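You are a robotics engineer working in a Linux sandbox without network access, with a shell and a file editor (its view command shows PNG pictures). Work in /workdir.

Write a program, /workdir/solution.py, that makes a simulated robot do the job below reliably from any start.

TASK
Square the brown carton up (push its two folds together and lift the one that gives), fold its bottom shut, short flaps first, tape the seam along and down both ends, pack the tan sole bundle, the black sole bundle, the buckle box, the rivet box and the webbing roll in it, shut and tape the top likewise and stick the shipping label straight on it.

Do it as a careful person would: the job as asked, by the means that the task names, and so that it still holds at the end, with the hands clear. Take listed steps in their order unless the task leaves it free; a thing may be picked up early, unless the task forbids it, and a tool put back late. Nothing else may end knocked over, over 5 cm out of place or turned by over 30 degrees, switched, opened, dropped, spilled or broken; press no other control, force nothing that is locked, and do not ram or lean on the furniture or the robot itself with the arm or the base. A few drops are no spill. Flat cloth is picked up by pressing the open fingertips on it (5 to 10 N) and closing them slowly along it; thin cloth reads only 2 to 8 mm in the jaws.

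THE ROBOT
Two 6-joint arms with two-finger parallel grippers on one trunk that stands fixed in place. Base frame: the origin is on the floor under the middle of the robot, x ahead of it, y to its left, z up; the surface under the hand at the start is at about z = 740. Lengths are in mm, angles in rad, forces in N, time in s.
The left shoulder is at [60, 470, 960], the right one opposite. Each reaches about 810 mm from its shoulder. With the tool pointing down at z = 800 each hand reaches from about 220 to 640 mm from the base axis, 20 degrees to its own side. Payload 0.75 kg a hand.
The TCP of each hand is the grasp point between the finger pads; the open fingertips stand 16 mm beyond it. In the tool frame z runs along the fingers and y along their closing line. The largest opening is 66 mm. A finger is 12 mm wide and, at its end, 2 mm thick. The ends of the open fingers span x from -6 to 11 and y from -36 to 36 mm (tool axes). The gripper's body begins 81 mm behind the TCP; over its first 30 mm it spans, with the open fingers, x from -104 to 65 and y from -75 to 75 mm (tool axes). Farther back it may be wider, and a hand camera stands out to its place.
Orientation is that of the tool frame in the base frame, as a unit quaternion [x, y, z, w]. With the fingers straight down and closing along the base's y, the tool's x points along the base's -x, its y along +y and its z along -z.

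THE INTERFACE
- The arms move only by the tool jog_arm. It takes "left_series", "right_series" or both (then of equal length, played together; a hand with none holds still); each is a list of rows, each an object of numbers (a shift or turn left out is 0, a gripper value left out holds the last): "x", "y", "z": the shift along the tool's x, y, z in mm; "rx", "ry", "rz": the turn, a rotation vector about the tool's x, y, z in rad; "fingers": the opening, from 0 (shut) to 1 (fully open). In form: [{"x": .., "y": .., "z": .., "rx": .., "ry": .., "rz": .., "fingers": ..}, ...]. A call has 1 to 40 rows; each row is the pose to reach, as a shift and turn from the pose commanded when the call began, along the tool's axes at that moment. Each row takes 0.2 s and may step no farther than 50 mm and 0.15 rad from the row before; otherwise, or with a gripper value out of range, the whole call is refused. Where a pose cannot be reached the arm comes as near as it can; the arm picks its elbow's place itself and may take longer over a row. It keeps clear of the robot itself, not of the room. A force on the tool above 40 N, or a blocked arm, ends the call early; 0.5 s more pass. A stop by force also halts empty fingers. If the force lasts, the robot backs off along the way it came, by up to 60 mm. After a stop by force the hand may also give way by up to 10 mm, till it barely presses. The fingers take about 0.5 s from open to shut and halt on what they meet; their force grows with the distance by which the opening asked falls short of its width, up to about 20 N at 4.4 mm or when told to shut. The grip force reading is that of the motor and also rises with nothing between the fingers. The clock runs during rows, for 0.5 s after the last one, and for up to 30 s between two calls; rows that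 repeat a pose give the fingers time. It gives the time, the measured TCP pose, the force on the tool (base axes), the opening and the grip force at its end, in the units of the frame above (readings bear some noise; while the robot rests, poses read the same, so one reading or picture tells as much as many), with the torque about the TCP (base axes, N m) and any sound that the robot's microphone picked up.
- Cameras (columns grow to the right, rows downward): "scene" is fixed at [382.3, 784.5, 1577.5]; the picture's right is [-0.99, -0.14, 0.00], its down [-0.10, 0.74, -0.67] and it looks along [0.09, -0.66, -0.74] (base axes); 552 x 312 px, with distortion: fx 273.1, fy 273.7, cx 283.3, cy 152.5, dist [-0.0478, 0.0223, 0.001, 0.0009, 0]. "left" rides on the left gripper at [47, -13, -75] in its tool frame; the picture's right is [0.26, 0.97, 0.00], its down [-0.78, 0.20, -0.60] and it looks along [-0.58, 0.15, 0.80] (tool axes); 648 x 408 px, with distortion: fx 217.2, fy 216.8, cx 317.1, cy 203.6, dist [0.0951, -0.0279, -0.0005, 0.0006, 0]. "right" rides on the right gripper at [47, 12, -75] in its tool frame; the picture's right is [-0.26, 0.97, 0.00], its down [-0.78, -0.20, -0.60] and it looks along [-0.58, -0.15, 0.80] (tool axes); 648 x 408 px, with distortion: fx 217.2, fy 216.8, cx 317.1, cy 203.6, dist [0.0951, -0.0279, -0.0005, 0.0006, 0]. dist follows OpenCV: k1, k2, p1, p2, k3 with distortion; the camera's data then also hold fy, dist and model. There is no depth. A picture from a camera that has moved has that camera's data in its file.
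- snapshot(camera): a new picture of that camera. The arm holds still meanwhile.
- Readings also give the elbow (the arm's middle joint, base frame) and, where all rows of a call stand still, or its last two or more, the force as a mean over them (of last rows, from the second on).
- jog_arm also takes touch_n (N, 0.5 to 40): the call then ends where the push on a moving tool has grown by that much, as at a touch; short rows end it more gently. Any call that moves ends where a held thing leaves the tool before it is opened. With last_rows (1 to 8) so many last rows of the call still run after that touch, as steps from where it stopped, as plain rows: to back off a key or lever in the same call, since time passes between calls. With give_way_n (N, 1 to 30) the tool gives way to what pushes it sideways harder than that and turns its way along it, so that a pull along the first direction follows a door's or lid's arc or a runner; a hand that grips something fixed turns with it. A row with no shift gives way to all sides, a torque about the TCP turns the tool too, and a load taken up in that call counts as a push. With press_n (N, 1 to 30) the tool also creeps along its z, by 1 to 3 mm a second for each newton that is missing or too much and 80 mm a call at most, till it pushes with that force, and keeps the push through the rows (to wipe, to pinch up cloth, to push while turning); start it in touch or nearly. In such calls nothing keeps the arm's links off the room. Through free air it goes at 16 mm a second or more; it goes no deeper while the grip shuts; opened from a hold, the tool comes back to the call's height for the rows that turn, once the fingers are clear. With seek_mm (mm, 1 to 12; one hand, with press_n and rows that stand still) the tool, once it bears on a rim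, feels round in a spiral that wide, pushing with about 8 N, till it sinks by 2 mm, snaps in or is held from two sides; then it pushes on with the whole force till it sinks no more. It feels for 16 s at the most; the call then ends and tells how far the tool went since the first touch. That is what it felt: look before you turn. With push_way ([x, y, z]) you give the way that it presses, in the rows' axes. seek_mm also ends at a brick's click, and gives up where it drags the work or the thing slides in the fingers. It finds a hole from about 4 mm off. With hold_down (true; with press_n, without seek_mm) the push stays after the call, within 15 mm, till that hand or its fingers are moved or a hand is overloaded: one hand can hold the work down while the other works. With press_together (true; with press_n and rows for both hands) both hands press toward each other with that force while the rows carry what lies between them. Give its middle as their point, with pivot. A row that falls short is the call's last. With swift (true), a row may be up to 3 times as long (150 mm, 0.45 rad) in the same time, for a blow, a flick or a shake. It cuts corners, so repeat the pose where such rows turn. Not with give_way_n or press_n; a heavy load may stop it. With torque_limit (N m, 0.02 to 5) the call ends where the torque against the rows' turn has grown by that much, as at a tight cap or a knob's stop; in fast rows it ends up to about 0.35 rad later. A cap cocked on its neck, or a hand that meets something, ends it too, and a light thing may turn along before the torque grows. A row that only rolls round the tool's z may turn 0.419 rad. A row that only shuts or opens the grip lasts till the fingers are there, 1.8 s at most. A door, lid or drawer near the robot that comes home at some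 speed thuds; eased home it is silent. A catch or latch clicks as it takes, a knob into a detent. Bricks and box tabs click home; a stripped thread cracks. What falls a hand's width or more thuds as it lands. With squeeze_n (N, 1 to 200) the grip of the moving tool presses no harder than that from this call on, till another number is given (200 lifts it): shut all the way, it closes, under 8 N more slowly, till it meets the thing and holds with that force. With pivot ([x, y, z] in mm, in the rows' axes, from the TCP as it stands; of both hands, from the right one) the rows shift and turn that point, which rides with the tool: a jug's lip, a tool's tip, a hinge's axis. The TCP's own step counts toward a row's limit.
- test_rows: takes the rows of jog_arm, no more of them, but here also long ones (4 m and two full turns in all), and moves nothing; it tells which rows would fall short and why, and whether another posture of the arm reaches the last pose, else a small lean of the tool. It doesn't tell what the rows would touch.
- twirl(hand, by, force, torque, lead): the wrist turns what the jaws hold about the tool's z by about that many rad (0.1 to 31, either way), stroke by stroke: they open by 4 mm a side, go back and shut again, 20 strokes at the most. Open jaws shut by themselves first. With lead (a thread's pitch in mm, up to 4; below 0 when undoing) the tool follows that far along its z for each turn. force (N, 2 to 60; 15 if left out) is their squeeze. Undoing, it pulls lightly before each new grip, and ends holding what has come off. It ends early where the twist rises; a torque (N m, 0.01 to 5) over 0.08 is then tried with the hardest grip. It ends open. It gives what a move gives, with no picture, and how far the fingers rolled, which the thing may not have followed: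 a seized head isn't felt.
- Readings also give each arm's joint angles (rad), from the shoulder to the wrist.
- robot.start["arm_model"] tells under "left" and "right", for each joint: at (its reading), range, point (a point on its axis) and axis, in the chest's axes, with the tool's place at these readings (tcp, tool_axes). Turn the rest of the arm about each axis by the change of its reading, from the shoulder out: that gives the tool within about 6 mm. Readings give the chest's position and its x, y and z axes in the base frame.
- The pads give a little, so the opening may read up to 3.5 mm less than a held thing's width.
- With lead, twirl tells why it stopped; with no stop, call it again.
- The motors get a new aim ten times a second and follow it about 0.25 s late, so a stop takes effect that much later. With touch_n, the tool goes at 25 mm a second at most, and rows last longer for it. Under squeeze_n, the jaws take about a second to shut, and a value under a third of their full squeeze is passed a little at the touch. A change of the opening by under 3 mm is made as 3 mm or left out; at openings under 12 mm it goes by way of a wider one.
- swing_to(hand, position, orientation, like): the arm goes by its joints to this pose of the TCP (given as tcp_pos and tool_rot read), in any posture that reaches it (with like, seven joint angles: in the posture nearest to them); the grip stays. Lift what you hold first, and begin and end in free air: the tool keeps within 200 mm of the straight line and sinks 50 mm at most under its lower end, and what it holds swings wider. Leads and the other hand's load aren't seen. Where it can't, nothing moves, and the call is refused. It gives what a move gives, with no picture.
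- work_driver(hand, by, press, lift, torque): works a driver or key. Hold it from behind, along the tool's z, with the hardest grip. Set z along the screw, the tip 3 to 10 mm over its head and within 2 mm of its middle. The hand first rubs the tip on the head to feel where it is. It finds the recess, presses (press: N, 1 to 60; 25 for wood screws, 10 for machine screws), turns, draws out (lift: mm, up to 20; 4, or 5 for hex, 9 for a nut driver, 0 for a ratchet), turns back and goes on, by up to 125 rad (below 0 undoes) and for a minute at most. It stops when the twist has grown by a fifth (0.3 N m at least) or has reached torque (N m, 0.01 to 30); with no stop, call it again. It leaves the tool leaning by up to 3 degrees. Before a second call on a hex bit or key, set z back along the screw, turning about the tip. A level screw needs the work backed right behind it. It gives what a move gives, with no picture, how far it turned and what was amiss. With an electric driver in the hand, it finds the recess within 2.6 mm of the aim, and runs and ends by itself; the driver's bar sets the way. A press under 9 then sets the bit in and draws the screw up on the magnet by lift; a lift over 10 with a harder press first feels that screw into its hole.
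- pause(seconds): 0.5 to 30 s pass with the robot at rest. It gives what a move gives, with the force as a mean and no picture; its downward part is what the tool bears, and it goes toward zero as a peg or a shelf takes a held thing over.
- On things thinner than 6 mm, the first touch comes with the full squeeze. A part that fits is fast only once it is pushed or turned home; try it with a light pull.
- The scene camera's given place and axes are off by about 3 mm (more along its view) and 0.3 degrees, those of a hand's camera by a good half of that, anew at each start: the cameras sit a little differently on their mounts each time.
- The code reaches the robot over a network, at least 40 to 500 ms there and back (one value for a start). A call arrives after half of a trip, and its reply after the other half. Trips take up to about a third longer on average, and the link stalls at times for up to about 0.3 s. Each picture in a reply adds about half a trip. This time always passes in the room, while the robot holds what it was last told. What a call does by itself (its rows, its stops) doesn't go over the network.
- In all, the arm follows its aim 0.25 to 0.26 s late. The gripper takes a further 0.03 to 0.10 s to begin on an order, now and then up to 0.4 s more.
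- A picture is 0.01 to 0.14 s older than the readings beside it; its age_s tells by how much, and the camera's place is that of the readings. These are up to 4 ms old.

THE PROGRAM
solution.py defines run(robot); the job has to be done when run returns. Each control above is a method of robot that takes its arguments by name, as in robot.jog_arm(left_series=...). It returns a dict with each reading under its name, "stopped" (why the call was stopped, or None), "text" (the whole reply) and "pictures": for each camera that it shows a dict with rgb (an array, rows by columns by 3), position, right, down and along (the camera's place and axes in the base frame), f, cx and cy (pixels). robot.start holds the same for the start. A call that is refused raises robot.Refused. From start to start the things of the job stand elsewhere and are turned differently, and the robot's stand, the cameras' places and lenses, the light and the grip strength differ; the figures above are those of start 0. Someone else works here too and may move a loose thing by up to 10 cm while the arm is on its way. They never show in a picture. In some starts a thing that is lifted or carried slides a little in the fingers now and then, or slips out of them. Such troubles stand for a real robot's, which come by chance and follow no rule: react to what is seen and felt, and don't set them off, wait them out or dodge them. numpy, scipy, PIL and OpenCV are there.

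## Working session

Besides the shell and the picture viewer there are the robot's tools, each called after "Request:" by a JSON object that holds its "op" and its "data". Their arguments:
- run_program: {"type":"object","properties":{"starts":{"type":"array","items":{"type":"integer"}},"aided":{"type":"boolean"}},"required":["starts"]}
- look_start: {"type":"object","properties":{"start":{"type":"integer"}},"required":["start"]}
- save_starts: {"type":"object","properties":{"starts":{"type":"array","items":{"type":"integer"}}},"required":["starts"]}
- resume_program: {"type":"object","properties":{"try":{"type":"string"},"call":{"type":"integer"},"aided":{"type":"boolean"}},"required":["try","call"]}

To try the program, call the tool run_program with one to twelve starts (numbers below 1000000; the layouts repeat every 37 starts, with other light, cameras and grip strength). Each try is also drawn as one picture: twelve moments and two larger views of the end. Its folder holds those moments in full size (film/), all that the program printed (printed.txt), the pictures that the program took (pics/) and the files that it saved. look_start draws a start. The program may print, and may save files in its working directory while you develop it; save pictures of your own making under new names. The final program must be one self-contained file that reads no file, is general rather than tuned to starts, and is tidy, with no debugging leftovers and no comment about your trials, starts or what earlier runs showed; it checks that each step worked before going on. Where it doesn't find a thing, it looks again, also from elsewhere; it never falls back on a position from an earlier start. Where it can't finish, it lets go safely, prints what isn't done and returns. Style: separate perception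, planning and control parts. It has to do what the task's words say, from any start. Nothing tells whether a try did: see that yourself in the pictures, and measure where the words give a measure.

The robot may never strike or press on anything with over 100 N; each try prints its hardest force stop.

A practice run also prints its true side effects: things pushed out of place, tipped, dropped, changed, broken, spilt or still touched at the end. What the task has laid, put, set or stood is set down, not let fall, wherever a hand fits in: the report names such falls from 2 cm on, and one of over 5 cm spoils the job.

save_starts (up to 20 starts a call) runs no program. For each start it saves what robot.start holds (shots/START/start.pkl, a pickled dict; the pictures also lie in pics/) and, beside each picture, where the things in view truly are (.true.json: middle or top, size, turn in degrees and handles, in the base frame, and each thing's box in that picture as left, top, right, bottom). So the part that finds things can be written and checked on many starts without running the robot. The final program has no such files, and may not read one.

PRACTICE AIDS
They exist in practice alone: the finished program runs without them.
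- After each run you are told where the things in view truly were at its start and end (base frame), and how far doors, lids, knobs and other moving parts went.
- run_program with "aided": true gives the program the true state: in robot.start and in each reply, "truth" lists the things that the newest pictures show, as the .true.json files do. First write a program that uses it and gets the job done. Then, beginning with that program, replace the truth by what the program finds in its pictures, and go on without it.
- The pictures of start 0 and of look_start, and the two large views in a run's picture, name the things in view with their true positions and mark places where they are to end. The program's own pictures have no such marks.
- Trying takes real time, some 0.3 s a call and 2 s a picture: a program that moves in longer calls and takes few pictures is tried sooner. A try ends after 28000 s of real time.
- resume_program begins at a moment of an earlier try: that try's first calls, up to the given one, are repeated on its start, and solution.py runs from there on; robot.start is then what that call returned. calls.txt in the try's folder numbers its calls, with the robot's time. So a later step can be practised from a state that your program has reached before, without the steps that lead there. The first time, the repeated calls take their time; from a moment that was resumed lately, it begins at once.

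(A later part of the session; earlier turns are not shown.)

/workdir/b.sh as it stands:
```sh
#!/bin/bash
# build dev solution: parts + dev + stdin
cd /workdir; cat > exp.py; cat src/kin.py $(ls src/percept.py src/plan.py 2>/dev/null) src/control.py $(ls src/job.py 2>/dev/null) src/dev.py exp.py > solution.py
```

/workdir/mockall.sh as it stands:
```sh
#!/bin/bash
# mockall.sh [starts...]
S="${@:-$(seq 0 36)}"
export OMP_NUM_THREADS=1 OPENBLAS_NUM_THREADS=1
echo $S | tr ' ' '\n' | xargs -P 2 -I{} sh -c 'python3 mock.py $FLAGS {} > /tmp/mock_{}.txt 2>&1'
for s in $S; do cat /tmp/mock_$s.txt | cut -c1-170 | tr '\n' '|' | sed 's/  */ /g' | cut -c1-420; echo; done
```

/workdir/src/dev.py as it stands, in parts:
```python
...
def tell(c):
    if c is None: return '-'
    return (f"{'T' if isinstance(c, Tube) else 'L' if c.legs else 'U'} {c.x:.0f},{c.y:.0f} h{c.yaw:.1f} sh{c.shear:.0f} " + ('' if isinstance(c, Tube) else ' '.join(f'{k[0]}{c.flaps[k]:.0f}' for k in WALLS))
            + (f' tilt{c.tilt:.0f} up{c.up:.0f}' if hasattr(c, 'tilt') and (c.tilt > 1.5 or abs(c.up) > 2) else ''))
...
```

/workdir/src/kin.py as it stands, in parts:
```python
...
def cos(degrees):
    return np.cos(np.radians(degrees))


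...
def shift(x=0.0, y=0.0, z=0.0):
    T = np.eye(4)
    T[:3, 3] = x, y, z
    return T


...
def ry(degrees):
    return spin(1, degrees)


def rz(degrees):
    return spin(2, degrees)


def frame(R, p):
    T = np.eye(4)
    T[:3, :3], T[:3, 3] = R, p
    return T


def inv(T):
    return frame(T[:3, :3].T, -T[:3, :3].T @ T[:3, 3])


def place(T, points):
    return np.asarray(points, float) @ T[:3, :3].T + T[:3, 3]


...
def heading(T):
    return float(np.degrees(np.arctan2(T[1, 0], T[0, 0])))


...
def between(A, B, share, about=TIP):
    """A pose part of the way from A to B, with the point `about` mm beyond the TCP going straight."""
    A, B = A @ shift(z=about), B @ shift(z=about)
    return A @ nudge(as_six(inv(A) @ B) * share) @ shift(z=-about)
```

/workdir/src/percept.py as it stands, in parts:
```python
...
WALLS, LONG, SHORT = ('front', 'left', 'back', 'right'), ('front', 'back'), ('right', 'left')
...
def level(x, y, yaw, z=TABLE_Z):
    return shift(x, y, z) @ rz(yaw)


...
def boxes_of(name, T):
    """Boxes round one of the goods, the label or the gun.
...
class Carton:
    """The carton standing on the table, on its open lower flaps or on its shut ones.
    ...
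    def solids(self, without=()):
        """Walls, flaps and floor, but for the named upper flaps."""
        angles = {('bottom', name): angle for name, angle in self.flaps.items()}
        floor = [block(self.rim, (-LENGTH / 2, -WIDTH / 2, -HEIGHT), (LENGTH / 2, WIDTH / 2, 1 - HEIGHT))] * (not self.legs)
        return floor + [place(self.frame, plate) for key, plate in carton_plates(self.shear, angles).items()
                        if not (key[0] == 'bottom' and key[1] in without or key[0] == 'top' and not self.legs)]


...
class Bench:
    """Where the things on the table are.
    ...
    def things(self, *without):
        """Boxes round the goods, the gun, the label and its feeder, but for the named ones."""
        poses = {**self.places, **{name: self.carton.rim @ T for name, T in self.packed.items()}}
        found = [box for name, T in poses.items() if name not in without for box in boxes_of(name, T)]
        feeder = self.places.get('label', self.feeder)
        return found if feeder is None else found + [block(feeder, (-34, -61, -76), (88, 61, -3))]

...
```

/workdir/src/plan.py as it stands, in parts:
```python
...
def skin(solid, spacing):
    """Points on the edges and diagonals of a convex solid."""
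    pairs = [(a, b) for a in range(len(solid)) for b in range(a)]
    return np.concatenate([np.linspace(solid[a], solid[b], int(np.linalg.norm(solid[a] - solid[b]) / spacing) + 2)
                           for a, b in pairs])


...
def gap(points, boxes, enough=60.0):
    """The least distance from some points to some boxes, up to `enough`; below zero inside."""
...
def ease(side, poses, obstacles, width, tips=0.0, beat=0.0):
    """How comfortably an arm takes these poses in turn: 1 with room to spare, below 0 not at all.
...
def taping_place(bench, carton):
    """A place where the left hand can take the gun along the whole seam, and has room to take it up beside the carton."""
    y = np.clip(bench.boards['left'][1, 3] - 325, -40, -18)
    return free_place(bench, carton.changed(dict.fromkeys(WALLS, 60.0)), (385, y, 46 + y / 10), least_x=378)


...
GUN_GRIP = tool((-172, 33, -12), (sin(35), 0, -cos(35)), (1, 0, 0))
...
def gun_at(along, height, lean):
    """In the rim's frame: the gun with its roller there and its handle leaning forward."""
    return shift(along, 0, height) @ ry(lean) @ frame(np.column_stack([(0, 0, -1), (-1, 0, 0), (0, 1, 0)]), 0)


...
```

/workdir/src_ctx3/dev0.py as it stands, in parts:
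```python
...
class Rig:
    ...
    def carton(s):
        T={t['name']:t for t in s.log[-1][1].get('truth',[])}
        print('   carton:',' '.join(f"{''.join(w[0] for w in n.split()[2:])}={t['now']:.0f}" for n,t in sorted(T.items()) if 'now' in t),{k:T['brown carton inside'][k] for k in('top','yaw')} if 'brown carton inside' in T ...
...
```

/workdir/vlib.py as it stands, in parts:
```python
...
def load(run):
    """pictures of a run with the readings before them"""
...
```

```bash
cd /workdir && grep -v "roller" runs/100_start408/log.txt | cut -c1-170
```

```text
 602 1176s  0.2m    turn 20
 603 1177s  0.2m    INHAND gun [-19.  -1.  21.] tilt 84 w 21.6
 605 1181s  0.3m    gun [ -3.   0. -34.] TRUE -4 -26
 607 1186s  0.5m    gun [ -4.   0. -37.] TRUE -3 -25
 613 1200s  0.7m ([382.0, 259.0, 1041.0], 123.0, 84) l tip[ 385  280 1070] lag[0 1 1] F[-1  0 -5] w22
 614 1204s  0.8m ([505.0, 323.0, 990.0], 37.0, 59) l tip[ 517  315 1023] lag[-2  1  1] F[-8  1 -7] w22
 615 1206s  0.8m    INHAND gun [-5.  1.  1.] tilt 59 w 21.6
 615 1206s  0.8m ([534.0, 307.0, 896.0], 20.0, 59) l tip[542 293 927] lag[-1  0  3] F[-10   3  -6] w22
 616 1208s  0.9m ([518.0, 301.0, 882.0], 20.0, 54) l tip[524 286 914] lag[ 0  1 -2] F[ 9 -2 -5] w22
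 617 1209s  0.9m ([503.0, 296.0, 873.0], 20.0, 47) l tip[506 279 905] lag[0 1 1] F[ 7 -2 -2] w22
 618 1211s  0.9m ([490.0, 291.0, 862.0], 20.0, 40) l tip[489 274 893] lag[0 2 3] F[ 4 -2 -1] w22
 619 1212s  0.9m ([479.0, 285.0, 847.0], 19.0, 32) l tip[474 266 876] lag[ 1 -1  2] F[ 3 -2 -2] w22
 620 1214s  1.0m ([470.0, 281.0, 832.0], 19.0, 25) l tip[461 260 859] lag[ 1 -1  3] F[ 2 -2 -4] w22
 621 1215s  1.0m ([462.0, 291.0, 814.0], 13.0, 17) l tip[446 271 838] lag[2 2 1] F[ 4 -2 -4] w22
 622 1216s  1.0m ([456.0, 301.0, 796.0], 8.0, 10) l tip[435 282 818] lag[2 2 2] F[ 4 -2 -5] w22
 623 1218s  1.1m ([451.0, 310.0, 786.0], 1.0, 7) l tip[428 295 806] lag[2 1 3] F[ 0 -1  0] w22
 626 1222s  1.1m    grip l tip[425 295 795] lag[-1  1  1] F[ 2 -2 -2] w46
 627 1224s  1.2m > pick_up left gun
 630 1226s  1.2m   refine gun [0, -1, 0, 0] from [3, 1, 0, -1]
 632 1228s  1.2m   refine gun [1, -1, 0, -1] from [0, -1, 0, 0]
 632 1228s  1.2m    turn 20
 632 1228s  1.2m    turn 20
 637 1236s  1.3m    grip l tip[423 290 766] lag[1 0 0] F[-5  2  6] w22
 638 1244s  1.5m    INHAND gun [-1. -2. -0.] tilt 85 w 21.7
 639 1246s  1.5m   done U 382,-22 h45.9 sh91 f51 l88 b51 r88
 641 1248s  1.6m    gun [-1.  0.  1.] TRUE 0 2
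 641 1248s  1.6m gun taken
 646 1259s  1.8m    share right 0.93 
 646 1259s  1.8m    share scene 1.00 U 382,-22 h45.9 sh91 f51 l88 b51 r88
 648 1265s  1.9m    SHUT U 382,-19 h49.2 sh91 f90 l90 b90 r90 TRUE U 382,-22 h45.9 sh91 f90 l90 b90 r90
 655 1278s  2.4m    !! heard: rip
 656 1280s  2.4m    !! heard: rip
 657 1282s  2.5m    !! heard: rip
 661 1289s  2.8m    !! heard: rip
 667 1307s  3.4m    !! heard: rip, rip, rip, rip
 668 1311s  3.5m    !! heard: rip
 672 1320s  3.9m    !! heard: rip
 673 1322s  4.0m    !! heard: rip
 676 1328s  4.2m    !! heard: snap
 683 1339s  4.5m ([382.0, 256.0, 1037.0], 79.0, 89) l tip[ 404  259 1070] lag[-1  0 -2] F[-4  0 -6] w22
 684 1344s  4.5m ([503.0, 322.0, 988.0], 33.0, 63) l tip[ 499  295 1013] lag[-2  1  1] F[-7  2 -6] w22
 685 1346s  4.6m ([536.0, 310.0, 894.0], 18.0, 55) l tip[518 285 914] lag[-2  1  3] F[-8  2 -5] w22
 686 1347s  4.6m ([521.0, 302.0, 879.0], 19.0, 49) l tip[502 277 896] lag[ 0  0 -3] F[ 8 -3 -5] w22
 687 1349s  4.6m ([505.0, 297.0, 869.0], 19.0, 42) l tip[483 270 882] lag[-2 -1 -2] F[ 6 -3 -5] w22
 688 1350s  4.7m ([493.0, 292.0, 857.0], 19.0, 35) l tip[470 265 866] lag[-1  0 -3] F[ 6 -3 -5] w22
 689 1351s  4.7m ([481.0, 288.0, 844.0], 20.0, 28) l tip[457 260 849] lag[-1 -1 -1] F[ 6 -2 -5] w22
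 690 1352s  4.7m ([471.0, 285.0, 829.0], 20.0, 21) l tip[446 258 830] lag[-1  1 -1] F[ 4 -3 -5] w22
 691 1354s  4.7m ([464.0, 294.0, 813.0], 13.0, 14) l tip[436 269 809] lag[ 1  2 -1] F[ 5 -2 -7] w22
 692 1355s  4.8m ([457.0, 302.0, 796.0], 7.0, 7) l tip[428 281 789] lag[1 1 1] F[ 0  0 -2] w22
 693 1356s  4.8m ([454.0, 311.0, 785.0], 1.0, 1) l tip[423 294 774] lag[1 0 0] F[ 0 -2 -2] w22
 696 1360s  4.9m    grip l tip[423 295 766] lag[1 2 0] F[ 0  0 -3] w46
 703 1378s  5.1m   SEEN U 382,-22 h46.1 sh91 f89 l90 b90 r90 (0.87) TRUE U 382,-22 h45.8 sh91 f90 l90 b90 r90
 703 1378s  5.1m    tape 0.8 0.8 0.8 0.8 0.8 0.8 0.8 0.8 0.8 0.8 0.8 0.8 0.8 0.3 0.3
 703 1378s  5.1m    tape 0.8 0.8 0.8 0.8 0.8 0.8 0.8 0.8 0.8 0.8 0.8 0.8 0.8 0.3 0.3
 703 1378s  5.1m True (np.int64(0), np.int64(15))
 703 1378s  5.1m end
```

```bash
cd /workdir && ./b.sh <<'E'
AID=False
E
cp -r src keep/src_100; timeout 570 ./mockall.sh $(seq 0 24) | cut -c1-230
```

```text
[0] 494 finished| calls 496 sim 1186s cpu 28s|

[1] 474 finished| calls 476 sim 1138s cpu 26s|

[2] 474 finished| calls 476 sim 1140s cpu 25s open_tube/r/tan s:2 flip/l/gun:2|

[3] 507 finished| calls 509 sim 1197s cpu 27s open_tube/l/gun:1|

[4] 149 Trouble: the left hand has no room to raise the gun|154 GAVE UP taping the bottom| calls 156 sim 360s cpu 8s shift_flat/r/tan s:2 open_tube/l/gun:2|

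[5] 506 finished| calls 508 sim 1198s cpu 28s open_tube/r/tan s:2|

[6] 513 finished| calls 515 sim 1210s cpu 28s open_tube/r/tan s:2|

[7] 506 finished| calls 508 sim 1207s cpu 35s shift_flat/r/tan s:1 open_tube/l/gun:-3 open_tube/r/tan s:1|

[8] 149 Trouble: the left hand has no room to raise the gun|154 GAVE UP taping the bottom| calls 156 sim 360s cpu 8s|

[9] 505 finished| calls 507 sim 1206s cpu 36s shift_flat/l/gun:-2 shift_flat/r/tan s:1 open_tube/l/gun:-0 open_tube/r/tan s:2|

[10] 493 finished| calls 495 sim 1170s cpu 29s open_tube/l/gun:1 open_tube/r/tan s:2|

[11] 494 finished| calls 496 sim 1171s cpu 29s open_tube/l/gun:-1|

[12] 506 finished| calls 508 sim 1198s cpu 28s open_tube/l/gun:3|

[13] 508 finished| calls 510 sim 1200s cpu 27s open_tube/l/gun:3|

[14] 507 finished| calls 509 sim 1212s cpu 43s open_tube/l/gun:-1|

[15] 493 finished| calls 495 sim 1167s cpu 28s shift_flat/r/tan s:2 open_tube/l/gun:2|

[16] 505 finished| calls 507 sim 1208s cpu 30s|

[17] 150 Trouble: the left hand has no room to raise the gun|155 GAVE UP taping the bottom| calls 157 sim 359s cpu 9s open_tube/l/gun:1|

[18] 150 Trouble: the left hand has no room to raise the gun|155 GAVE UP taping the bottom| calls 157 sim 369s cpu 9s|

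[19] 506 finished| calls 508 sim 1195s cpu 31s shift_flat/r/tan s:1 open_tube/l/gun:-2 flip/l/gun:2|

[20] 508 finished| calls 510 sim 1199s cpu 28s shift_flat/r/tan s:-1 open_tube/l/gun:-3 open_tube/r/tan s:1|

[21] 493 finished| calls 495 sim 1167s cpu 26s|

[22] 150 Trouble: the left hand has no room to raise the gun|155 GAVE UP taping the bottom| calls 157 sim 358s cpu 8s open_tube/l/gun:3|

[23] 492 finished| calls 494 sim 1175s cpu 27s|

[24] 150 Trouble: the left hand has no room to raise the gun|155 GAVE UP taping the bottom| calls 157 sim 360s cpu 8s|
```

```bash
cd /workdir && timeout 570 ./mockall.sh $(seq 25 36) | cut -c1-230; sed -n 1,200p mock.py | cut -c1-220 | sed -n 40,100p
```

```text
[25] 493 finished| calls 495 sim 1171s cpu 27s open_tube/l/gun:-0|

[26] 149 Trouble: the left hand has no room to raise the gun|154 GAVE UP taping the bottom| calls 156 sim 358s cpu 8s|

[27] 149 Trouble: the left hand has no room to raise the gun|154 GAVE UP taping the bottom| calls 156 sim 359s cpu 8s|

[28] 505 finished| calls 507 sim 1205s cpu 34s shift_flat/r/tan s:-1 open_tube/l/gun:-2 open_tube/r/tan s:-3|

[29] 491 finished| calls 493 sim 1165s cpu 28s open_tube/l/gun:-4 open_tube/r/tan s:-0|

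[30] 148 Trouble: the left hand has no room to raise the gun|153 GAVE UP taping the bottom| calls 155 sim 349s cpu 8s open_tube/l/gun:1|

[31] 505 finished| calls 507 sim 1192s cpu 28s open_tube/l/gun:2 flip/l/gun:2|

[32] 128 Trouble: the left hand has no room to raise the gun|133 GAVE UP taping the bottom| calls 135 sim 318s cpu 7s|

[33] 493 finished| calls 495 sim 1179s cpu 29s open_tube/l/gun:3|

[34] 508 finished| calls 510 sim 1201s cpu 28s shift_flat/r/tan s:-1 open_tube/l/gun:0 open_tube/r/tan s:-3|

[35] 148 Trouble: the left hand has no room to raise the gun|153 GAVE UP taping the bottom| calls 155 sim 348s cpu 9s shift_flat/l/gun:3 shift_flat/r/tan s:3 open_tube/l/gun:2 open_tube/r/tan s:-3|

[36] 492 finished| calls 494 sim 1169s cpu 27s|

    ns['carton_views']=lambda *a:[]; ns['find_carton']=noisy
    worst={}
    def watch(rig,tracks,fingers=None,*a,**k):
        if not rig.bench: return
        for h,tr in tracks.items():
            arm=rig.arms[h]; f=fingers.get(h) if isinstance(fingers,dict) else fingers
            for n,T0 in rig.bench.places.items():
                if n==watch.name: continue
                for T in tr[::2]+tr[-1:]:
                    P=np.concatenate([N.hand_points(T,arm.width if f is None else f)]+[N.place(T,N.skin(b,15.)) for b in arm.load])
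                    d=N.gap(P,N.boxes_of(n,T0),10); key=(ns['spy'].tag,h[0],n[:5]); worst[key]=min(worst.get(key,9),d)
    watch.name=None
    for f in ('pick_up','put_back','peel_label'): ns['wrapped'](f,lambda rig,*a,f=f: setattr(watch,'name',a[1] if f=='pick_up' else 'gun' if f=='put_back' else 'label'),lambda *a: setattr(watch,'name',None))
    ns['wrapped']('play',watch,None,N.Rig)
    ns['refine']=lambda v,n,T,*a: None if n=='label' and a and 'label' in ns['g'].bench.places else T
    ns['lies_in']=lambda *a:True; ns['gun_in_hand']=lambda v,T:T
    if 'tape_contrasts' in ns: ns['tape_contrasts']=lambda v,c:np.full(15,1.0*(c.flaps['front']>85))
    if '-w' in sys.argv: ns['explain']()
    ex=ns['expect']; ns['expect']=lambda c,w: None if 'missed' in w else ex(c,w)
    src=open('/workdir/solution.py').read(); a=src.index('def open_tube'); b=src.index('\ndef ',a)
    exec(src[a:b].replace('if shear > 15 or','if True or'),ns)
    os.makedirs(f'/tmp/m{start}',exist_ok=True); os.chdir(f'/tmp/m{start}'); open('log.txt','w'); t=time.time(); print(f'[{start}]',end=' ',flush=True); ns['run'](m)
    print(f'     calls {ns["spy"].n} sim {m.t:.0f}s cpu {time.time()-t:.0f}s',*[f'{"/".join(k)}:{d:.0f}' for k,d in worst.items() if d<3],flush=True)
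for a in sys.argv[1:]:
    if a[0]!='-': one(int(a),'-v' in sys.argv)
```

```bash
cd /workdir && grep -n "def ease" -A 28 src/plan.py; sed -n 1,40p mock.py | cut -c1-200; ls /tmp/m4 | head -30
```

```text
42:def ease(side, poses, obstacles, width, tips=0.0, beat=0.0):
43-    """How comfortably an arm takes these poses in turn: 1 with room to spare, below 0 not at all.
44-
45-    `obstacles` is a list of boxes, or one such list for each pose.  The search ends once it cannot beat `beat`."""
46-    least, q = 1.0, None
47-    for T in poses:
48-        found = inverse(side, T)
49-        if not found:
50-            return -np.inf
51-        q = found[0] if q is None else q + wrap(found[0] - q, 2 * np.pi)
52-        stretch = np.linalg.norm(T[:3, 3] - HAND * T[:3, 2] - shoulder(side))
53-        least = min(least, (REACH - stretch) / 20, joint_margin(q) / 0.25 - 0.2, q[4] / 0.25 - 0.3)
54-    for k, T in enumerate(poses):
55-        if least > beat:
56-            boxes = obstacles[k] if obstacles and isinstance(obstacles[0], list) else obstacles
57-            least = min(least, gap(hand_points(T, width, tips), boxes, 12) / 12)
58-    return least
59-
60-
61-def best_of(side, options, poses_of, obstacles, width, tips=0.0):
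62-    """The first option whose poses are comfortable, or else the most comfortable one, and its comfort."""
63-    best, most = None, 0.0
64-    for option in options:
65-        comfort = ease(side, poses_of(option), obstacles, width, tips, most)
66-        if comfort > most:
67-            best, most = option, comfort
68-        if most >= 1:
69-            break
70-    return best, most
"""python3 mock.py [-v] starts...: plan the whole job with believed = true state"""
import sys,pickle,os,time,numpy as np
sys.path.insert(0,'/workdir'); import truthutil
def one(start,verbose):
    os.chdir('/workdir'); ns={}
    exec(compile(open('/workdir/solution.py').read(),'/workdir/solution.py','exec'),ns); ns['MOCK']=2 if verbose else 1
    N=type('N',(),{'__getattr__':lambda s,k:ns[k]})()
    class M:
        class Refused(Exception): pass
        def __init__(s):
            s.start=pickle.load(open(f'/workdir/shots/{start}/start.pkl','rb')); s.T=truthutil.things(start)
            s.start['truth']=list(s.T.values()); s.w={'left':66,'right':66}; s.t=0
        def adopt(s,g): pass
        def rep(s):
            r=dict(s.start); r['pictures']={}; r['text']='t:'; r['t']=s.t; r['truth']=[]
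            for h,a in ns['g'].arms.items():
                r[h+'_joint angles']=list(np.insert(a.q_goal,2,0)); r[h+'_grip_width']=s.w[h]
            return r
        def jog_arm(s,**k):
            s.t+=0.8+0.2*max(len(k.get(h+'_series',[])) for h in s.w)
            for h in s.w:
                prev=np.eye(4)
                for r in k.get(h+'_series',[]):
                    T=N.nudge(np.array([r[a] for a in ('x','y','z','rx','ry','rz')])); d=N.as_six(N.inv(prev)@T); prev=T
                    if np.linalg.norm(d[:3])>50 or np.linalg.norm(d[3:])>.15: print('ROW TOO LONG',d)
                    if 'fingers' in r: s.w[h]=r['fingers']*66 or ((40 if h=='right' else 22) if ns['spy'].tag=='pick_up' else 2.5)
            return s.rep()
        def pause(s,seconds): s.t+=seconds; return s.rep()
    m=M(); L=pickle.load(open('/workdir/layouts.pkl','rb'))[start%37]
    def survey(rig):
        rig.move(N.leaning('left',*N.SURVEY[0]),N.leaning('right',*N.SURVEY[0]))
        rig.bench=N.Bench(L)
        for side,board in rig.bench.boards.items():
            for way,a in zip(N.FROM_ABOVE,(0,70)): N.look_from(rig,side,board[:3,3]+(a,0,50),*way)
    ns['STEPS'][0]=('survey',survey); ns['Rig'].look=lambda s,c:None
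    rng=np.random.default_rng(start); last=[None]
    def noisy(v,e):
        if '-n' not in sys.argv or isinstance(e,N.Tube) or last[0] is not None and e.near(last[0],1,1): return e,1.0
        last[0]=e.changed(x=e.x+rng.uniform(-7,7),y=e.y+rng.uniform(-7,7),yaw=e.yaw+(rng.uniform(-4,7) if e.yaw<60 else rng.uniform(-3,4))); return last[0],1.0
    ns['carton_views']=lambda *a:[]; ns['find_carton']=noisy
log.txt
```

```bash
cd /workdir && cat > t57.py <<'E'
from vlib import *
LAY=pickle.load(open('/workdir/layouts.pkl','rb'))
def ways_of(bench,lying,nose,turns=(20,35,0,-6,50),abouts=(60,0,120,184)):
    grip=GUN_GRIP
    upright = level(420, bench.carton.y + 310, 45, 900) @ gun_at(0, 0, 0) @ grip
    def way(turn, about):
        raised = [lying @ shift(nose(pitch), 33, -29) @ shift(-about) @ rz(turn * min(1, pitch / 21))
                  @ shift(about) @ ry(pitch) @ shift(-12, -33, 29) @ grip for pitch in range(0, 57, 7)]
        return raised + [frame(between(raised[-1], upright, 0.25)[:3, :3], raised[-1][:3, 3] + (-20, 15, 100)), upright]
    gun = place(inv(grip), np.concatenate([skin(box, 15.0) for box in boxes_of('gun', np.eye(4))]))
    others = bench.things('gun') + bench.carton.solids()
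    return {(t,a):([gap(place(T, gun), others) for T in w[2:]], ease('left',w[1:],others,22),w) for t in turns for a in abouts for w in [way(t,a)]}
if __name__=='__main__':
  for k in (4,8,17,22,32,0):
    b=Bench(LAY[k]); b.carton=taping_place(b,Carton(400,0,90,90,True,dict.fromkeys(WALLS,50.)))
    G=b.places['gun']; print(k,'gun',G[:2,3].round(),round(heading(G)),'label',b.places['label'][:2,3].round(),'carton',tell(b.carton))
    for key,(gs,e,w) in ways_of(b,G,lambda p:12).items():
        if key[1] in(60,0) and key[0]<40: print('  ',key,np.round(gs).astype(int).tolist(),round(e,2), [round(ease('left',[T],[],22),1) for T in w[1:]])
E
python3 t57.py | sed 's/np.float64//g' | cut -c1-190
```

```text
4 gun [633. 253.] -2 label [571. 454.] carton L 385,-18 h44.2 sh90 f60 l60 b60 r60
   (20, 60) [28, 30, 27, 26, 24, 23, 21, 48, 60] -inf [1.0, 1.0, 1.0, 1.0, 1.0, 1.0, (0.8), -inf, (0.2), 1.0]
   (20, 0) [42, 50, 48, 45, 44, 42, 39, 60, 60] -inf [1.0, 1.0, 1.0, 1.0, 1.0, 1.0, (0.3), -inf, -inf, 1.0]
   (35, 60) [34, 38, 36, 32, 29, 25, 20, 43, 60] -inf [1.0, 1.0, 1.0, 1.0, 1.0, 1.0, (0.9), -inf, (0.7), 1.0]
   (35, 0) [56, 5, 22, 46, 59, 54, 49, 60, 60] -inf [1.0, 1.0, 1.0, 1.0, 1.0, 1.0, -inf, -inf, -inf, 1.0]
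   (0, 60) [24, 24, 24, 24, 24, 24, 24, 59, 60] -inf [(0.9), 1.0, 1.0, 1.0, 0.8, 0.7, 0.7, -inf, -inf, 1.0]
   (0, 0) [24, 24, 24, 24, 24, 24, 24, 59, 60] -inf [(0.9), 1.0, 1.0, 1.0, 0.8, 0.7, 0.7, -inf, -inf, 1.0]
   (-6, 60) [19, 18, 17, 20, 22, 24, 25, 60, 60] -inf [(0.8), 1.0, 0.8, 0.5, 0.4, 0.3, 0.2, -inf, -inf, 1.0]
   (-6, 0) [15, 11, 11, 13, 16, 17, 19, 60, 60] -inf [(0.8), 1.0, 0.7, 0.5, 0.3, 0.2, 0.2, -inf, -inf, 1.0]
8 gun [647. 260.] -1 label [582. 460.] carton L 385,-18 h44.2 sh90 f60 l60 b60 r60
   (20, 60) [29, 30, 28, 27, 24, 23, 22, 49, 60] -inf [1.0, 1.0, 1.0, 1.0, 1.0, 1.0, (0.3), -inf, -inf, 1.0]
   (20, 0) [43, 51, 48, 46, 44, 42, 40, 60, 60] -inf [1.0, 1.0, 1.0, 1.0, 1.0, 1.0, -inf, -inf, -inf, 1.0]
   (35, 60) [35, 40, 36, 33, 30, 25, 20, 43, 60] -inf [1.0, 1.0, 1.0, 1.0, 1.0, 1.0, (0.3), -inf, (0.2), 1.0]
   (35, 0) [52, 19, 36, 59, 60, 55, 49, 60, 60] -inf [1.0, 1.0, 1.0, 1.0, 1.0, (0.6), -inf, -inf, -inf, 1.0]
   (0, 60) [24, 24, 24, 24, 24, 24, 24, 59, 60] -inf [(1.0), 1.0, 1.0, 1.0, 0.8, 0.7, (0.3), -inf, -inf, 1.0]
   (0, 0) [24, 24, 24, 24, 24, 24, 24, 59, 60] -inf [(1.0), 1.0, 1.0, 1.0, 0.8, 0.7, (0.3), -inf, -inf, 1.0]
   (-6, 60) [20, 18, 18, 20, 22, 24, 26, 60, 60] -inf [(0.9), 1.0, 0.8, 0.5, 0.4, 0.3, 0.2, -inf, -inf, 1.0]
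   (-6, 0) [16, 12, 12, 14, 16, 18, 20, 60, 60] -inf [(0.9), 1.0, 0.7, 0.5, 0.3, 0.2, 0.2, -inf, -inf, 1.0]
17 gun [635. 209.] 1 label [561. 408.] carton L 385,-18 h44.2 sh90 f60 l60 b60 r60
   (20, 60) [29, 31, 29, 27, 25, 24, 22, 49, 60] -inf [1.0, 1.0, 1.0, 1.0, 1.0, 1.0, (0.0), -inf, -inf, 1.0]
   (20, 0) [43, 18, 18, 33, 45, 43, 40, 60, 60] -inf [1.0, 1.0, 1.0, 1.0, 1.0, (1.0), -inf, -inf, -inf, 1.0]
   (35, 60) [26, -2, 6, 32, 30, 26, 21, 43, 60] -inf [1.0, 1.0, 1.0, 1.0, 1.0, 1.0, (0.1), -inf, (0.4), 1.0]
   (35, 0) [2, -2, -1, 19, 41, 55, 50, 60, 60] -inf [1.0, 1.0, 1.0, 1.0, (0.9), -inf, -inf, -inf, -inf, 1.0]
   (0, 60) [25, 25, 25, 25, 25, 25, 25, 60, 60] -inf [1.0, 1.0, 1.0, 1.0, 1.0, 1.0, -inf, -inf, -inf, 1.0]
   (0, 0) [25, 25, 25, 25, 25, 25, 25, 60, 60] -inf [1.0, 1.0, 1.0, 1.0, 1.0, 1.0, -inf, -inf, -inf, 1.0]
   (-6, 60) [21, 18, 19, 21, 23, 25, 27, 60, 60] -inf [1.0, 1.0, 1.0, 1.0, 0.9, 0.8, -inf, -inf, -inf, 1.0]
   (-6, 0) [16, 12, 12, 14, 17, 19, 20, 60, 60] -inf [1.0, 1.0, 1.0, 1.0, 0.9, 0.8, (0.1), -inf, -inf, 1.0]
22 gun [645. 210.] 0 label [575. 410.] carton L 385,-18 h44.2 sh90 f60 l60 b60 r60
   (20, 60) [30, 31, 29, 27, 25, 24, 22, 49, 60] -inf [1.0, 1.0, 1.0, 1.0, 1.0, 1.0, -inf, -inf, -inf, 1.0]
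   (20, 0) [43, 19, 22, 40, 45, 43, 41, 60, 60] -inf [1.0, 1.0, 1.0, 1.0, 1.0, (0.6), -inf, -inf, -inf, 1.0]
   (35, 60) [27, -2, 15, 33, 30, 26, 21, 44, 60] -inf [1.0, 1.0, 1.0, 1.0, 1.0, (0.8), -inf, -inf, -inf, 1.0]
   (35, 0) [3, -2, -1, 26, 49, 55, 50, 60, 60] -inf [1.0, 1.0, 1.0, 1.0, (0.6), -inf, -inf, -inf, -inf, 1.0]
   (0, 60) [25, 25, 25, 25, 25, 25, 25, 60, 60] -inf [1.0, 1.0, 1.0, 1.0, 1.0, 1.0, -inf, -inf, -inf, 1.0]
   (0, 0) [25, 25, 25, 25, 25, 25, 25, 60, 60] -inf [1.0, 1.0, 1.0, 1.0, 1.0, 1.0, -inf, -inf, -inf, 1.0]
   (-6, 60) [21, 19, 19, 21, 23, 25, 27, 60, 60] -inf [1.0, 1.0, 1.0, 1.0, 0.8, 0.7, -inf, -inf, -inf, 1.0]
   (-6, 0) [17, 13, 13, 15, 17, 19, 20, 60, 60] -inf [1.0, 1.0, 1.0, 1.0, 0.8, 0.7, -inf, -inf, -inf, 1.0]
32 gun [595. 160.] 0 label [525. 360.] carton L 385,-37 h42.3 sh90 f60 l60 b60 r60
   (20, 60) [30, 30, 29, 27, 25, 24, 22, 49, 60] -inf [1.0, 1.0, 1.0, 1.0, 1.0, 1.0, (0.7), -inf, (0.9), 1.0]
   (20, 0) [35, 10, 10, 11, 30, 43, 41, 60, 60] -inf [1.0, 1.0, 1.0, 1.0, 1.0, 1.0, (0.0), -inf, (0.4), 1.0]
   (35, 60) [21, -1, -2, -1, 26, 26, 21, 44, 60] -inf [1.0, 1.0, 1.0, 1.0, 1.0, 1.0, (0.7), -inf, 1.0, 1.0]
   (35, 0) [-2, -2, -2, -1, 5, 36, 50, 60, 60] -inf [1.0, 1.0, 1.0, 1.0, 1.0, (0.3), -inf, -inf, (0.3), 1.0]
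   (0, 60) [25, 25, 25, 25, 25, 25, 25, 60, 60] -inf [1.0, 1.0, 1.0, 1.0, 1.0, 1.0, (0.6), -inf, (0.1), 1.0]
   (0, 0) [25, 25, 25, 25, 25, 25, 25, 60, 60] -inf [1.0, 1.0, 1.0, 1.0, 1.0, 1.0, (0.6), -inf, (0.1), 1.0]
   (-6, 60) [21, 19, 19, 21, 23, 25, 27, 60, 60] -inf [1.0, 1.0, 1.0, 1.0, 1.0, 1.0, (0.6), -inf, -inf, 1.0]
   (-6, 0) [17, 13, 13, 15, 17, 19, 20, 60, 60] -inf [1.0, 1.0, 1.0, 1.0, 1.0, 1.0, (0.8), -inf, -inf, 1.0]
0 gun [594. 301.] -2 label [532. 503.] carton L 380,-18 h44.2 sh90 f60 l60 b60 r60
   (20, 60) [29, 31, 28, 27, 25, 23, 22, 49, 60] 0.95 [(1.0), 1.0, 1.0, 1.0, 1.0, 1.0, 1.0, 1.0, 1.0, 1.0]
   (20, 0) [43, 51, 49, 46, 45, 43, 40, 60, 60] 1.0 [1.0, 1.0, 1.0, 1.0, 1.0, 1.0, 1.0, 1.0, 1.0, 1.0]
   (35, 60) [35, 40, 37, 33, 30, 26, 21, 44, 60] 1.0 [1.0, 1.0, 1.0, 1.0, 1.0, 1.0, 1.0, 1.0, 1.0, 1.0]
   (35, 0) [59, 56, 60, 60, 60, 55, 50, 60, 60] 0.96 [1.0, 1.0, 1.0, 1.0, 1.0, 1.0, 1.0, (1.0), 1.0, 1.0]
   (0, 60) [25, 25, 25, 25, 25, 25, 25, 60, 60] 0.34 [(0.6), 1.0, 1.0, 0.8, 0.6, 0.4, 0.4, 0.3, 0.9, 1.0]
   (0, 0) [25, 25, 25, 25, 25, 25, 25, 60, 60] 0.34 [(0.6), 1.0, 1.0, 0.8, 0.6, 0.4, 0.4, 0.3, 0.9, 1.0]
   (-6, 60) [20, 18, 18, 21, 23, 25, 26, 60, 60] -0.06 [(0.4), 1.0, 0.4, 0.2, 0.1, -0.0, -0.1, -0.1, 0.7, 1.0]
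   (-6, 0) [16, 12, 12, 14, 17, 18, 20, 60, 60] -0.1 [(0.4), 1.0, 0.3, 0.1, 0.0, -0.1, -0.1, -0.1, 0.7, 1.0]
```

```bash
cd /workdir && cat > t58.py <<'E'
from t57 import *
for k in range(37):
    b=Bench(LAY[k]); b.carton=taping_place(b,Carton(400,0,90,90,True,dict.fromkeys(WALLS,50.)))
    G=b.places['gun']; s=f'{k:2d} {G[:2,3].round()} '
    for back in ('old',0,30,60,90):
        nose=(lambda p:184*cos(p)-172-p/2) if back=='old' else (lambda p:12-back*min(1,p/21))
        W=ways_of(b,G,nose,(20,35,0),(60,0,120)); ok={key:v for key,v in W.items() if min(v[0])>5}
        key=max(ok,key=lambda key:ok[key][1]); s+=f' | {back} {key} {ok[key][1]:.2f} g{min(ok[key][0]):.0f}'
    print(s)
E
python3 t58.py
```

```text
 0 [594. 301.]  | old (20, 0) 1.00 g43 | 0 (20, 0) 1.00 g40 | 30 (20, 0) 1.00 g40 | 60 (20, 0) 1.00 g40 | 90 (20, 0) 1.00 g43
 1 [595. 260.]  | old (20, 60) 1.00 g29 | 0 (35, 60) 1.00 g21 | 30 (20, 60) 1.00 g22 | 60 (20, 60) 1.00 g23 | 90 (20, 60) 1.00 g28
 2 [575. 250.]  | old (20, 60) 1.00 g29 | 0 (20, 60) 1.00 g23 | 30 (20, 60) 1.00 g23 | 60 (20, 60) 1.00 g23 | 90 (20, 60) 1.00 g28
 3 [595. 210.]  | old (20, 120) 1.00 g11 | 0 (20, 60) 0.17 g22 | 30 (0, 60) 1.00 g25 | 60 (20, 60) 1.00 g23 | 90 (20, 60) 1.00 g28
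 4 [633. 253.]  | old (20, 60) 1.00 g28 | 0 (20, 60) -inf g21 | 30 (35, 60) 0.83 g20 | 60 (20, 60) 1.00 g22 | 90 (20, 60) 1.00 g27
 5 [595. 210.]  | old (20, 120) 1.00 g11 | 0 (20, 60) 0.17 g22 | 30 (0, 60) 1.00 g25 | 60 (20, 60) 1.00 g23 | 90 (20, 60) 1.00 g28
 6 [556. 255.]  | old (20, 60) 1.00 g29 | 0 (20, 60) 1.00 g22 | 30 (20, 60) 1.00 g22 | 60 (20, 60) 1.00 g22 | 90 (20, 60) 1.00 g28
 7 [595. 310.]  | old (20, 60) 1.00 g29 | 0 (20, 60) 1.00 g22 | 30 (20, 60) 1.00 g22 | 60 (20, 60) 1.00 g23 | 90 (20, 60) 1.00 g28
 8 [647. 260.]  | old (20, 60) 1.00 g28 | 0 (20, 60) -inf g22 | 30 (35, 60) 0.31 g20 | 60 (20, 60) 1.00 g22 | 90 (20, 60) 1.00 g27
 9 [595. 310.]  | old (20, 60) 1.00 g29 | 0 (20, 60) 1.00 g22 | 30 (20, 60) 1.00 g22 | 60 (20, 60) 1.00 g23 | 90 (20, 60) 1.00 g28
10 [596. 267.]  | old (20, 60) 1.00 g29 | 0 (20, 60) 1.00 g22 | 30 (20, 60) 1.00 g22 | 60 (20, 60) 1.00 g23 | 90 (20, 60) 1.00 g28
11 [556. 256.]  | old (20, 60) 1.00 g29 | 0 (20, 60) 1.00 g22 | 30 (20, 60) 1.00 g22 | 60 (20, 60) 1.00 g23 | 90 (20, 60) 1.00 g28
12 [570. 213.]  | old (20, 120) 1.00 g11 | 0 (0, 60) 0.95 g25 | 30 (0, 60) 1.00 g25 | 60 (20, 60) 1.00 g23 | 90 (20, 60) 1.00 g28
13 [594. 207.]  | old (20, 120) 1.00 g11 | 0 (20, 60) 0.08 g22 | 30 (0, 60) 1.00 g25 | 60 (20, 60) 1.00 g22 | 90 (20, 60) 1.00 g28
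14 [612. 353.]  | old (35, 0) 0.98 g38 | 0 (35, 60) 0.90 g21 | 30 (35, 0) 0.97 g43 | 60 (35, 0) 0.97 g50 | 90 (35, 0) 0.96 g51
15 [565. 257.]  | old (20, 60) 1.00 g29 | 0 (20, 60) 1.00 g22 | 30 (20, 60) 1.00 g22 | 60 (20, 60) 1.00 g23 | 90 (20, 60) 1.00 g28
16 [645. 310.]  | old (20, 60) 1.00 g29 | 0 (20, 60) -inf g22 | 30 (35, 60) 0.99 g21 | 60 (20, 60) 1.00 g23 | 90 (20, 60) 1.00 g28
17 [635. 209.]  | old (20, 120) 1.00 g11 | 0 (20, 60) -inf g22 | 30 (20, 60) -inf g22 | 60 (20, 120) 1.00 g10 | 90 (20, 120) 1.00 g10
18 [694. 311.]  | old (20, 60) 1.00 g28 | 0 (20, 60) -inf g22 | 30 (20, 60) -inf g22 | 60 (35, 60) 0.10 g20 | 90 (20, 60) 1.00 g27
19 [551. 154.]  | old (20, 120) 1.00 g10 | 0 (0, 60) 0.40 g24 | 30 (0, 60) 1.00 g24 | 60 (20, 60) 1.00 g22 | 90 (20, 60) 1.00 g27
20 [566. 207.]  | old (20, 60) 1.00 g29 | 0 (20, 120) 1.00 g5 | 30 (20, 60) 1.00 g23 | 60 (20, 60) 1.00 g23 | 90 (20, 60) 1.00 g28
21 [599. 307.]  | old (20, 60) 1.00 g29 | 0 (20, 60) 1.00 g22 | 30 (20, 60) 1.00 g22 | 60 (20, 60) 1.00 g23 | 90 (20, 60) 1.00 g28
22 [645. 210.]  | old (20, 60) 1.00 g29 | 0 (20, 60) -inf g22 | 30 (20, 60) -inf g22 | 60 (20, 120) 1.00 g10 | 90 (20, 120) 1.00 g10
23 [595. 310.]  | old (20, 60) 1.00 g29 | 0 (20, 60) 1.00 g22 | 30 (20, 60) 1.00 g22 | 60 (20, 60) 1.00 g23 | 90 (20, 60) 1.00 g28
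24 [645. 210.]  | old (20, 60) 1.00 g29 | 0 (20, 60) -inf g22 | 30 (20, 60) -inf g22 | 60 (20, 120) 1.00 g10 | 90 (20, 120) 1.00 g10
25 [587. 256.]  | old (20, 60) 1.00 g29 | 0 (20, 60) 1.00 g22 | 30 (20, 60) 1.00 g22 | 60 (20, 60) 1.00 g23 | 90 (20, 60) 1.00 g28
26 [645. 260.]  | old (20, 60) 1.00 g29 | 0 (20, 60) -inf g22 | 30 (35, 60) 0.46 g21 | 60 (20, 60) 1.00 g23 | 90 (20, 60) 1.00 g28
27 [644. 243.]  | old (20, 60) 1.00 g29 | 0 (20, 60) -inf g23 | 30 (35, 60) 0.02 g21 | 60 (20, 60) 1.00 g23 | 90 (20, 60) 1.00 g28
28 [599. 316.]  | old (20, 60) 1.00 g28 | 0 (20, 60) 1.00 g22 | 30 (20, 60) 1.00 g22 | 60 (20, 60) 1.00 g22 | 90 (20, 60) 1.00 g27
29 [595. 260.]  | old (20, 60) 1.00 g29 | 0 (35, 60) 1.00 g21 | 30 (20, 60) 1.00 g22 | 60 (20, 60) 1.00 g23 | 90 (20, 60) 1.00 g28
30 [595. 160.]  | old (0, 60) 1.00 g25 | 0 (20, 60) -inf g22 | 30 (20, 60) -0.13 g22 | 60 (0, 60) 1.00 g25 | 90 (20, 120) 1.00 g10
31 [562. 164.]  | old (0, 60) 1.00 g24 | 0 (0, 60) 0.27 g24 | 30 (0, 60) 1.00 g24 | 60 (20, 120) 1.00 g9 | 90 (20, 60) 1.00 g27
32 [595. 160.]  | old (0, 60) 1.00 g25 | 0 (20, 60) -inf g22 | 30 (20, 60) -0.13 g22 | 60 (0, 60) 1.00 g25 | 90 (20, 120) 1.00 g10
33 [635. 322.]  | old (20, 60) 1.00 g28 | 0 (35, 60) 0.39 g20 | 30 (20, 60) 1.00 g22 | 60 (20, 60) 1.00 g22 | 90 (20, 60) 1.00 g27
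34 [556. 202.]  | old (20, 60) 1.00 g29 | 0 (20, 120) 1.00 g5 | 30 (20, 60) 1.00 g23 | 60 (20, 60) 1.00 g23 | 90 (20, 60) 1.00 g28
35 [595. 160.]  | old (0, 60) 1.00 g25 | 0 (20, 60) -inf g22 | 30 (20, 60) -0.13 g22 | 60 (0, 60) 1.00 g25 | 90 (20, 120) 1.00 g10
36 [593. 250.]  | old (20, 60) 1.00 g28 | 0 (35, 60) 1.00 g20 | 30 (20, 60) 1.00 g21 | 60 (20, 60) 1.00 g22 | 90 (20, 60) 1.00 g27
```

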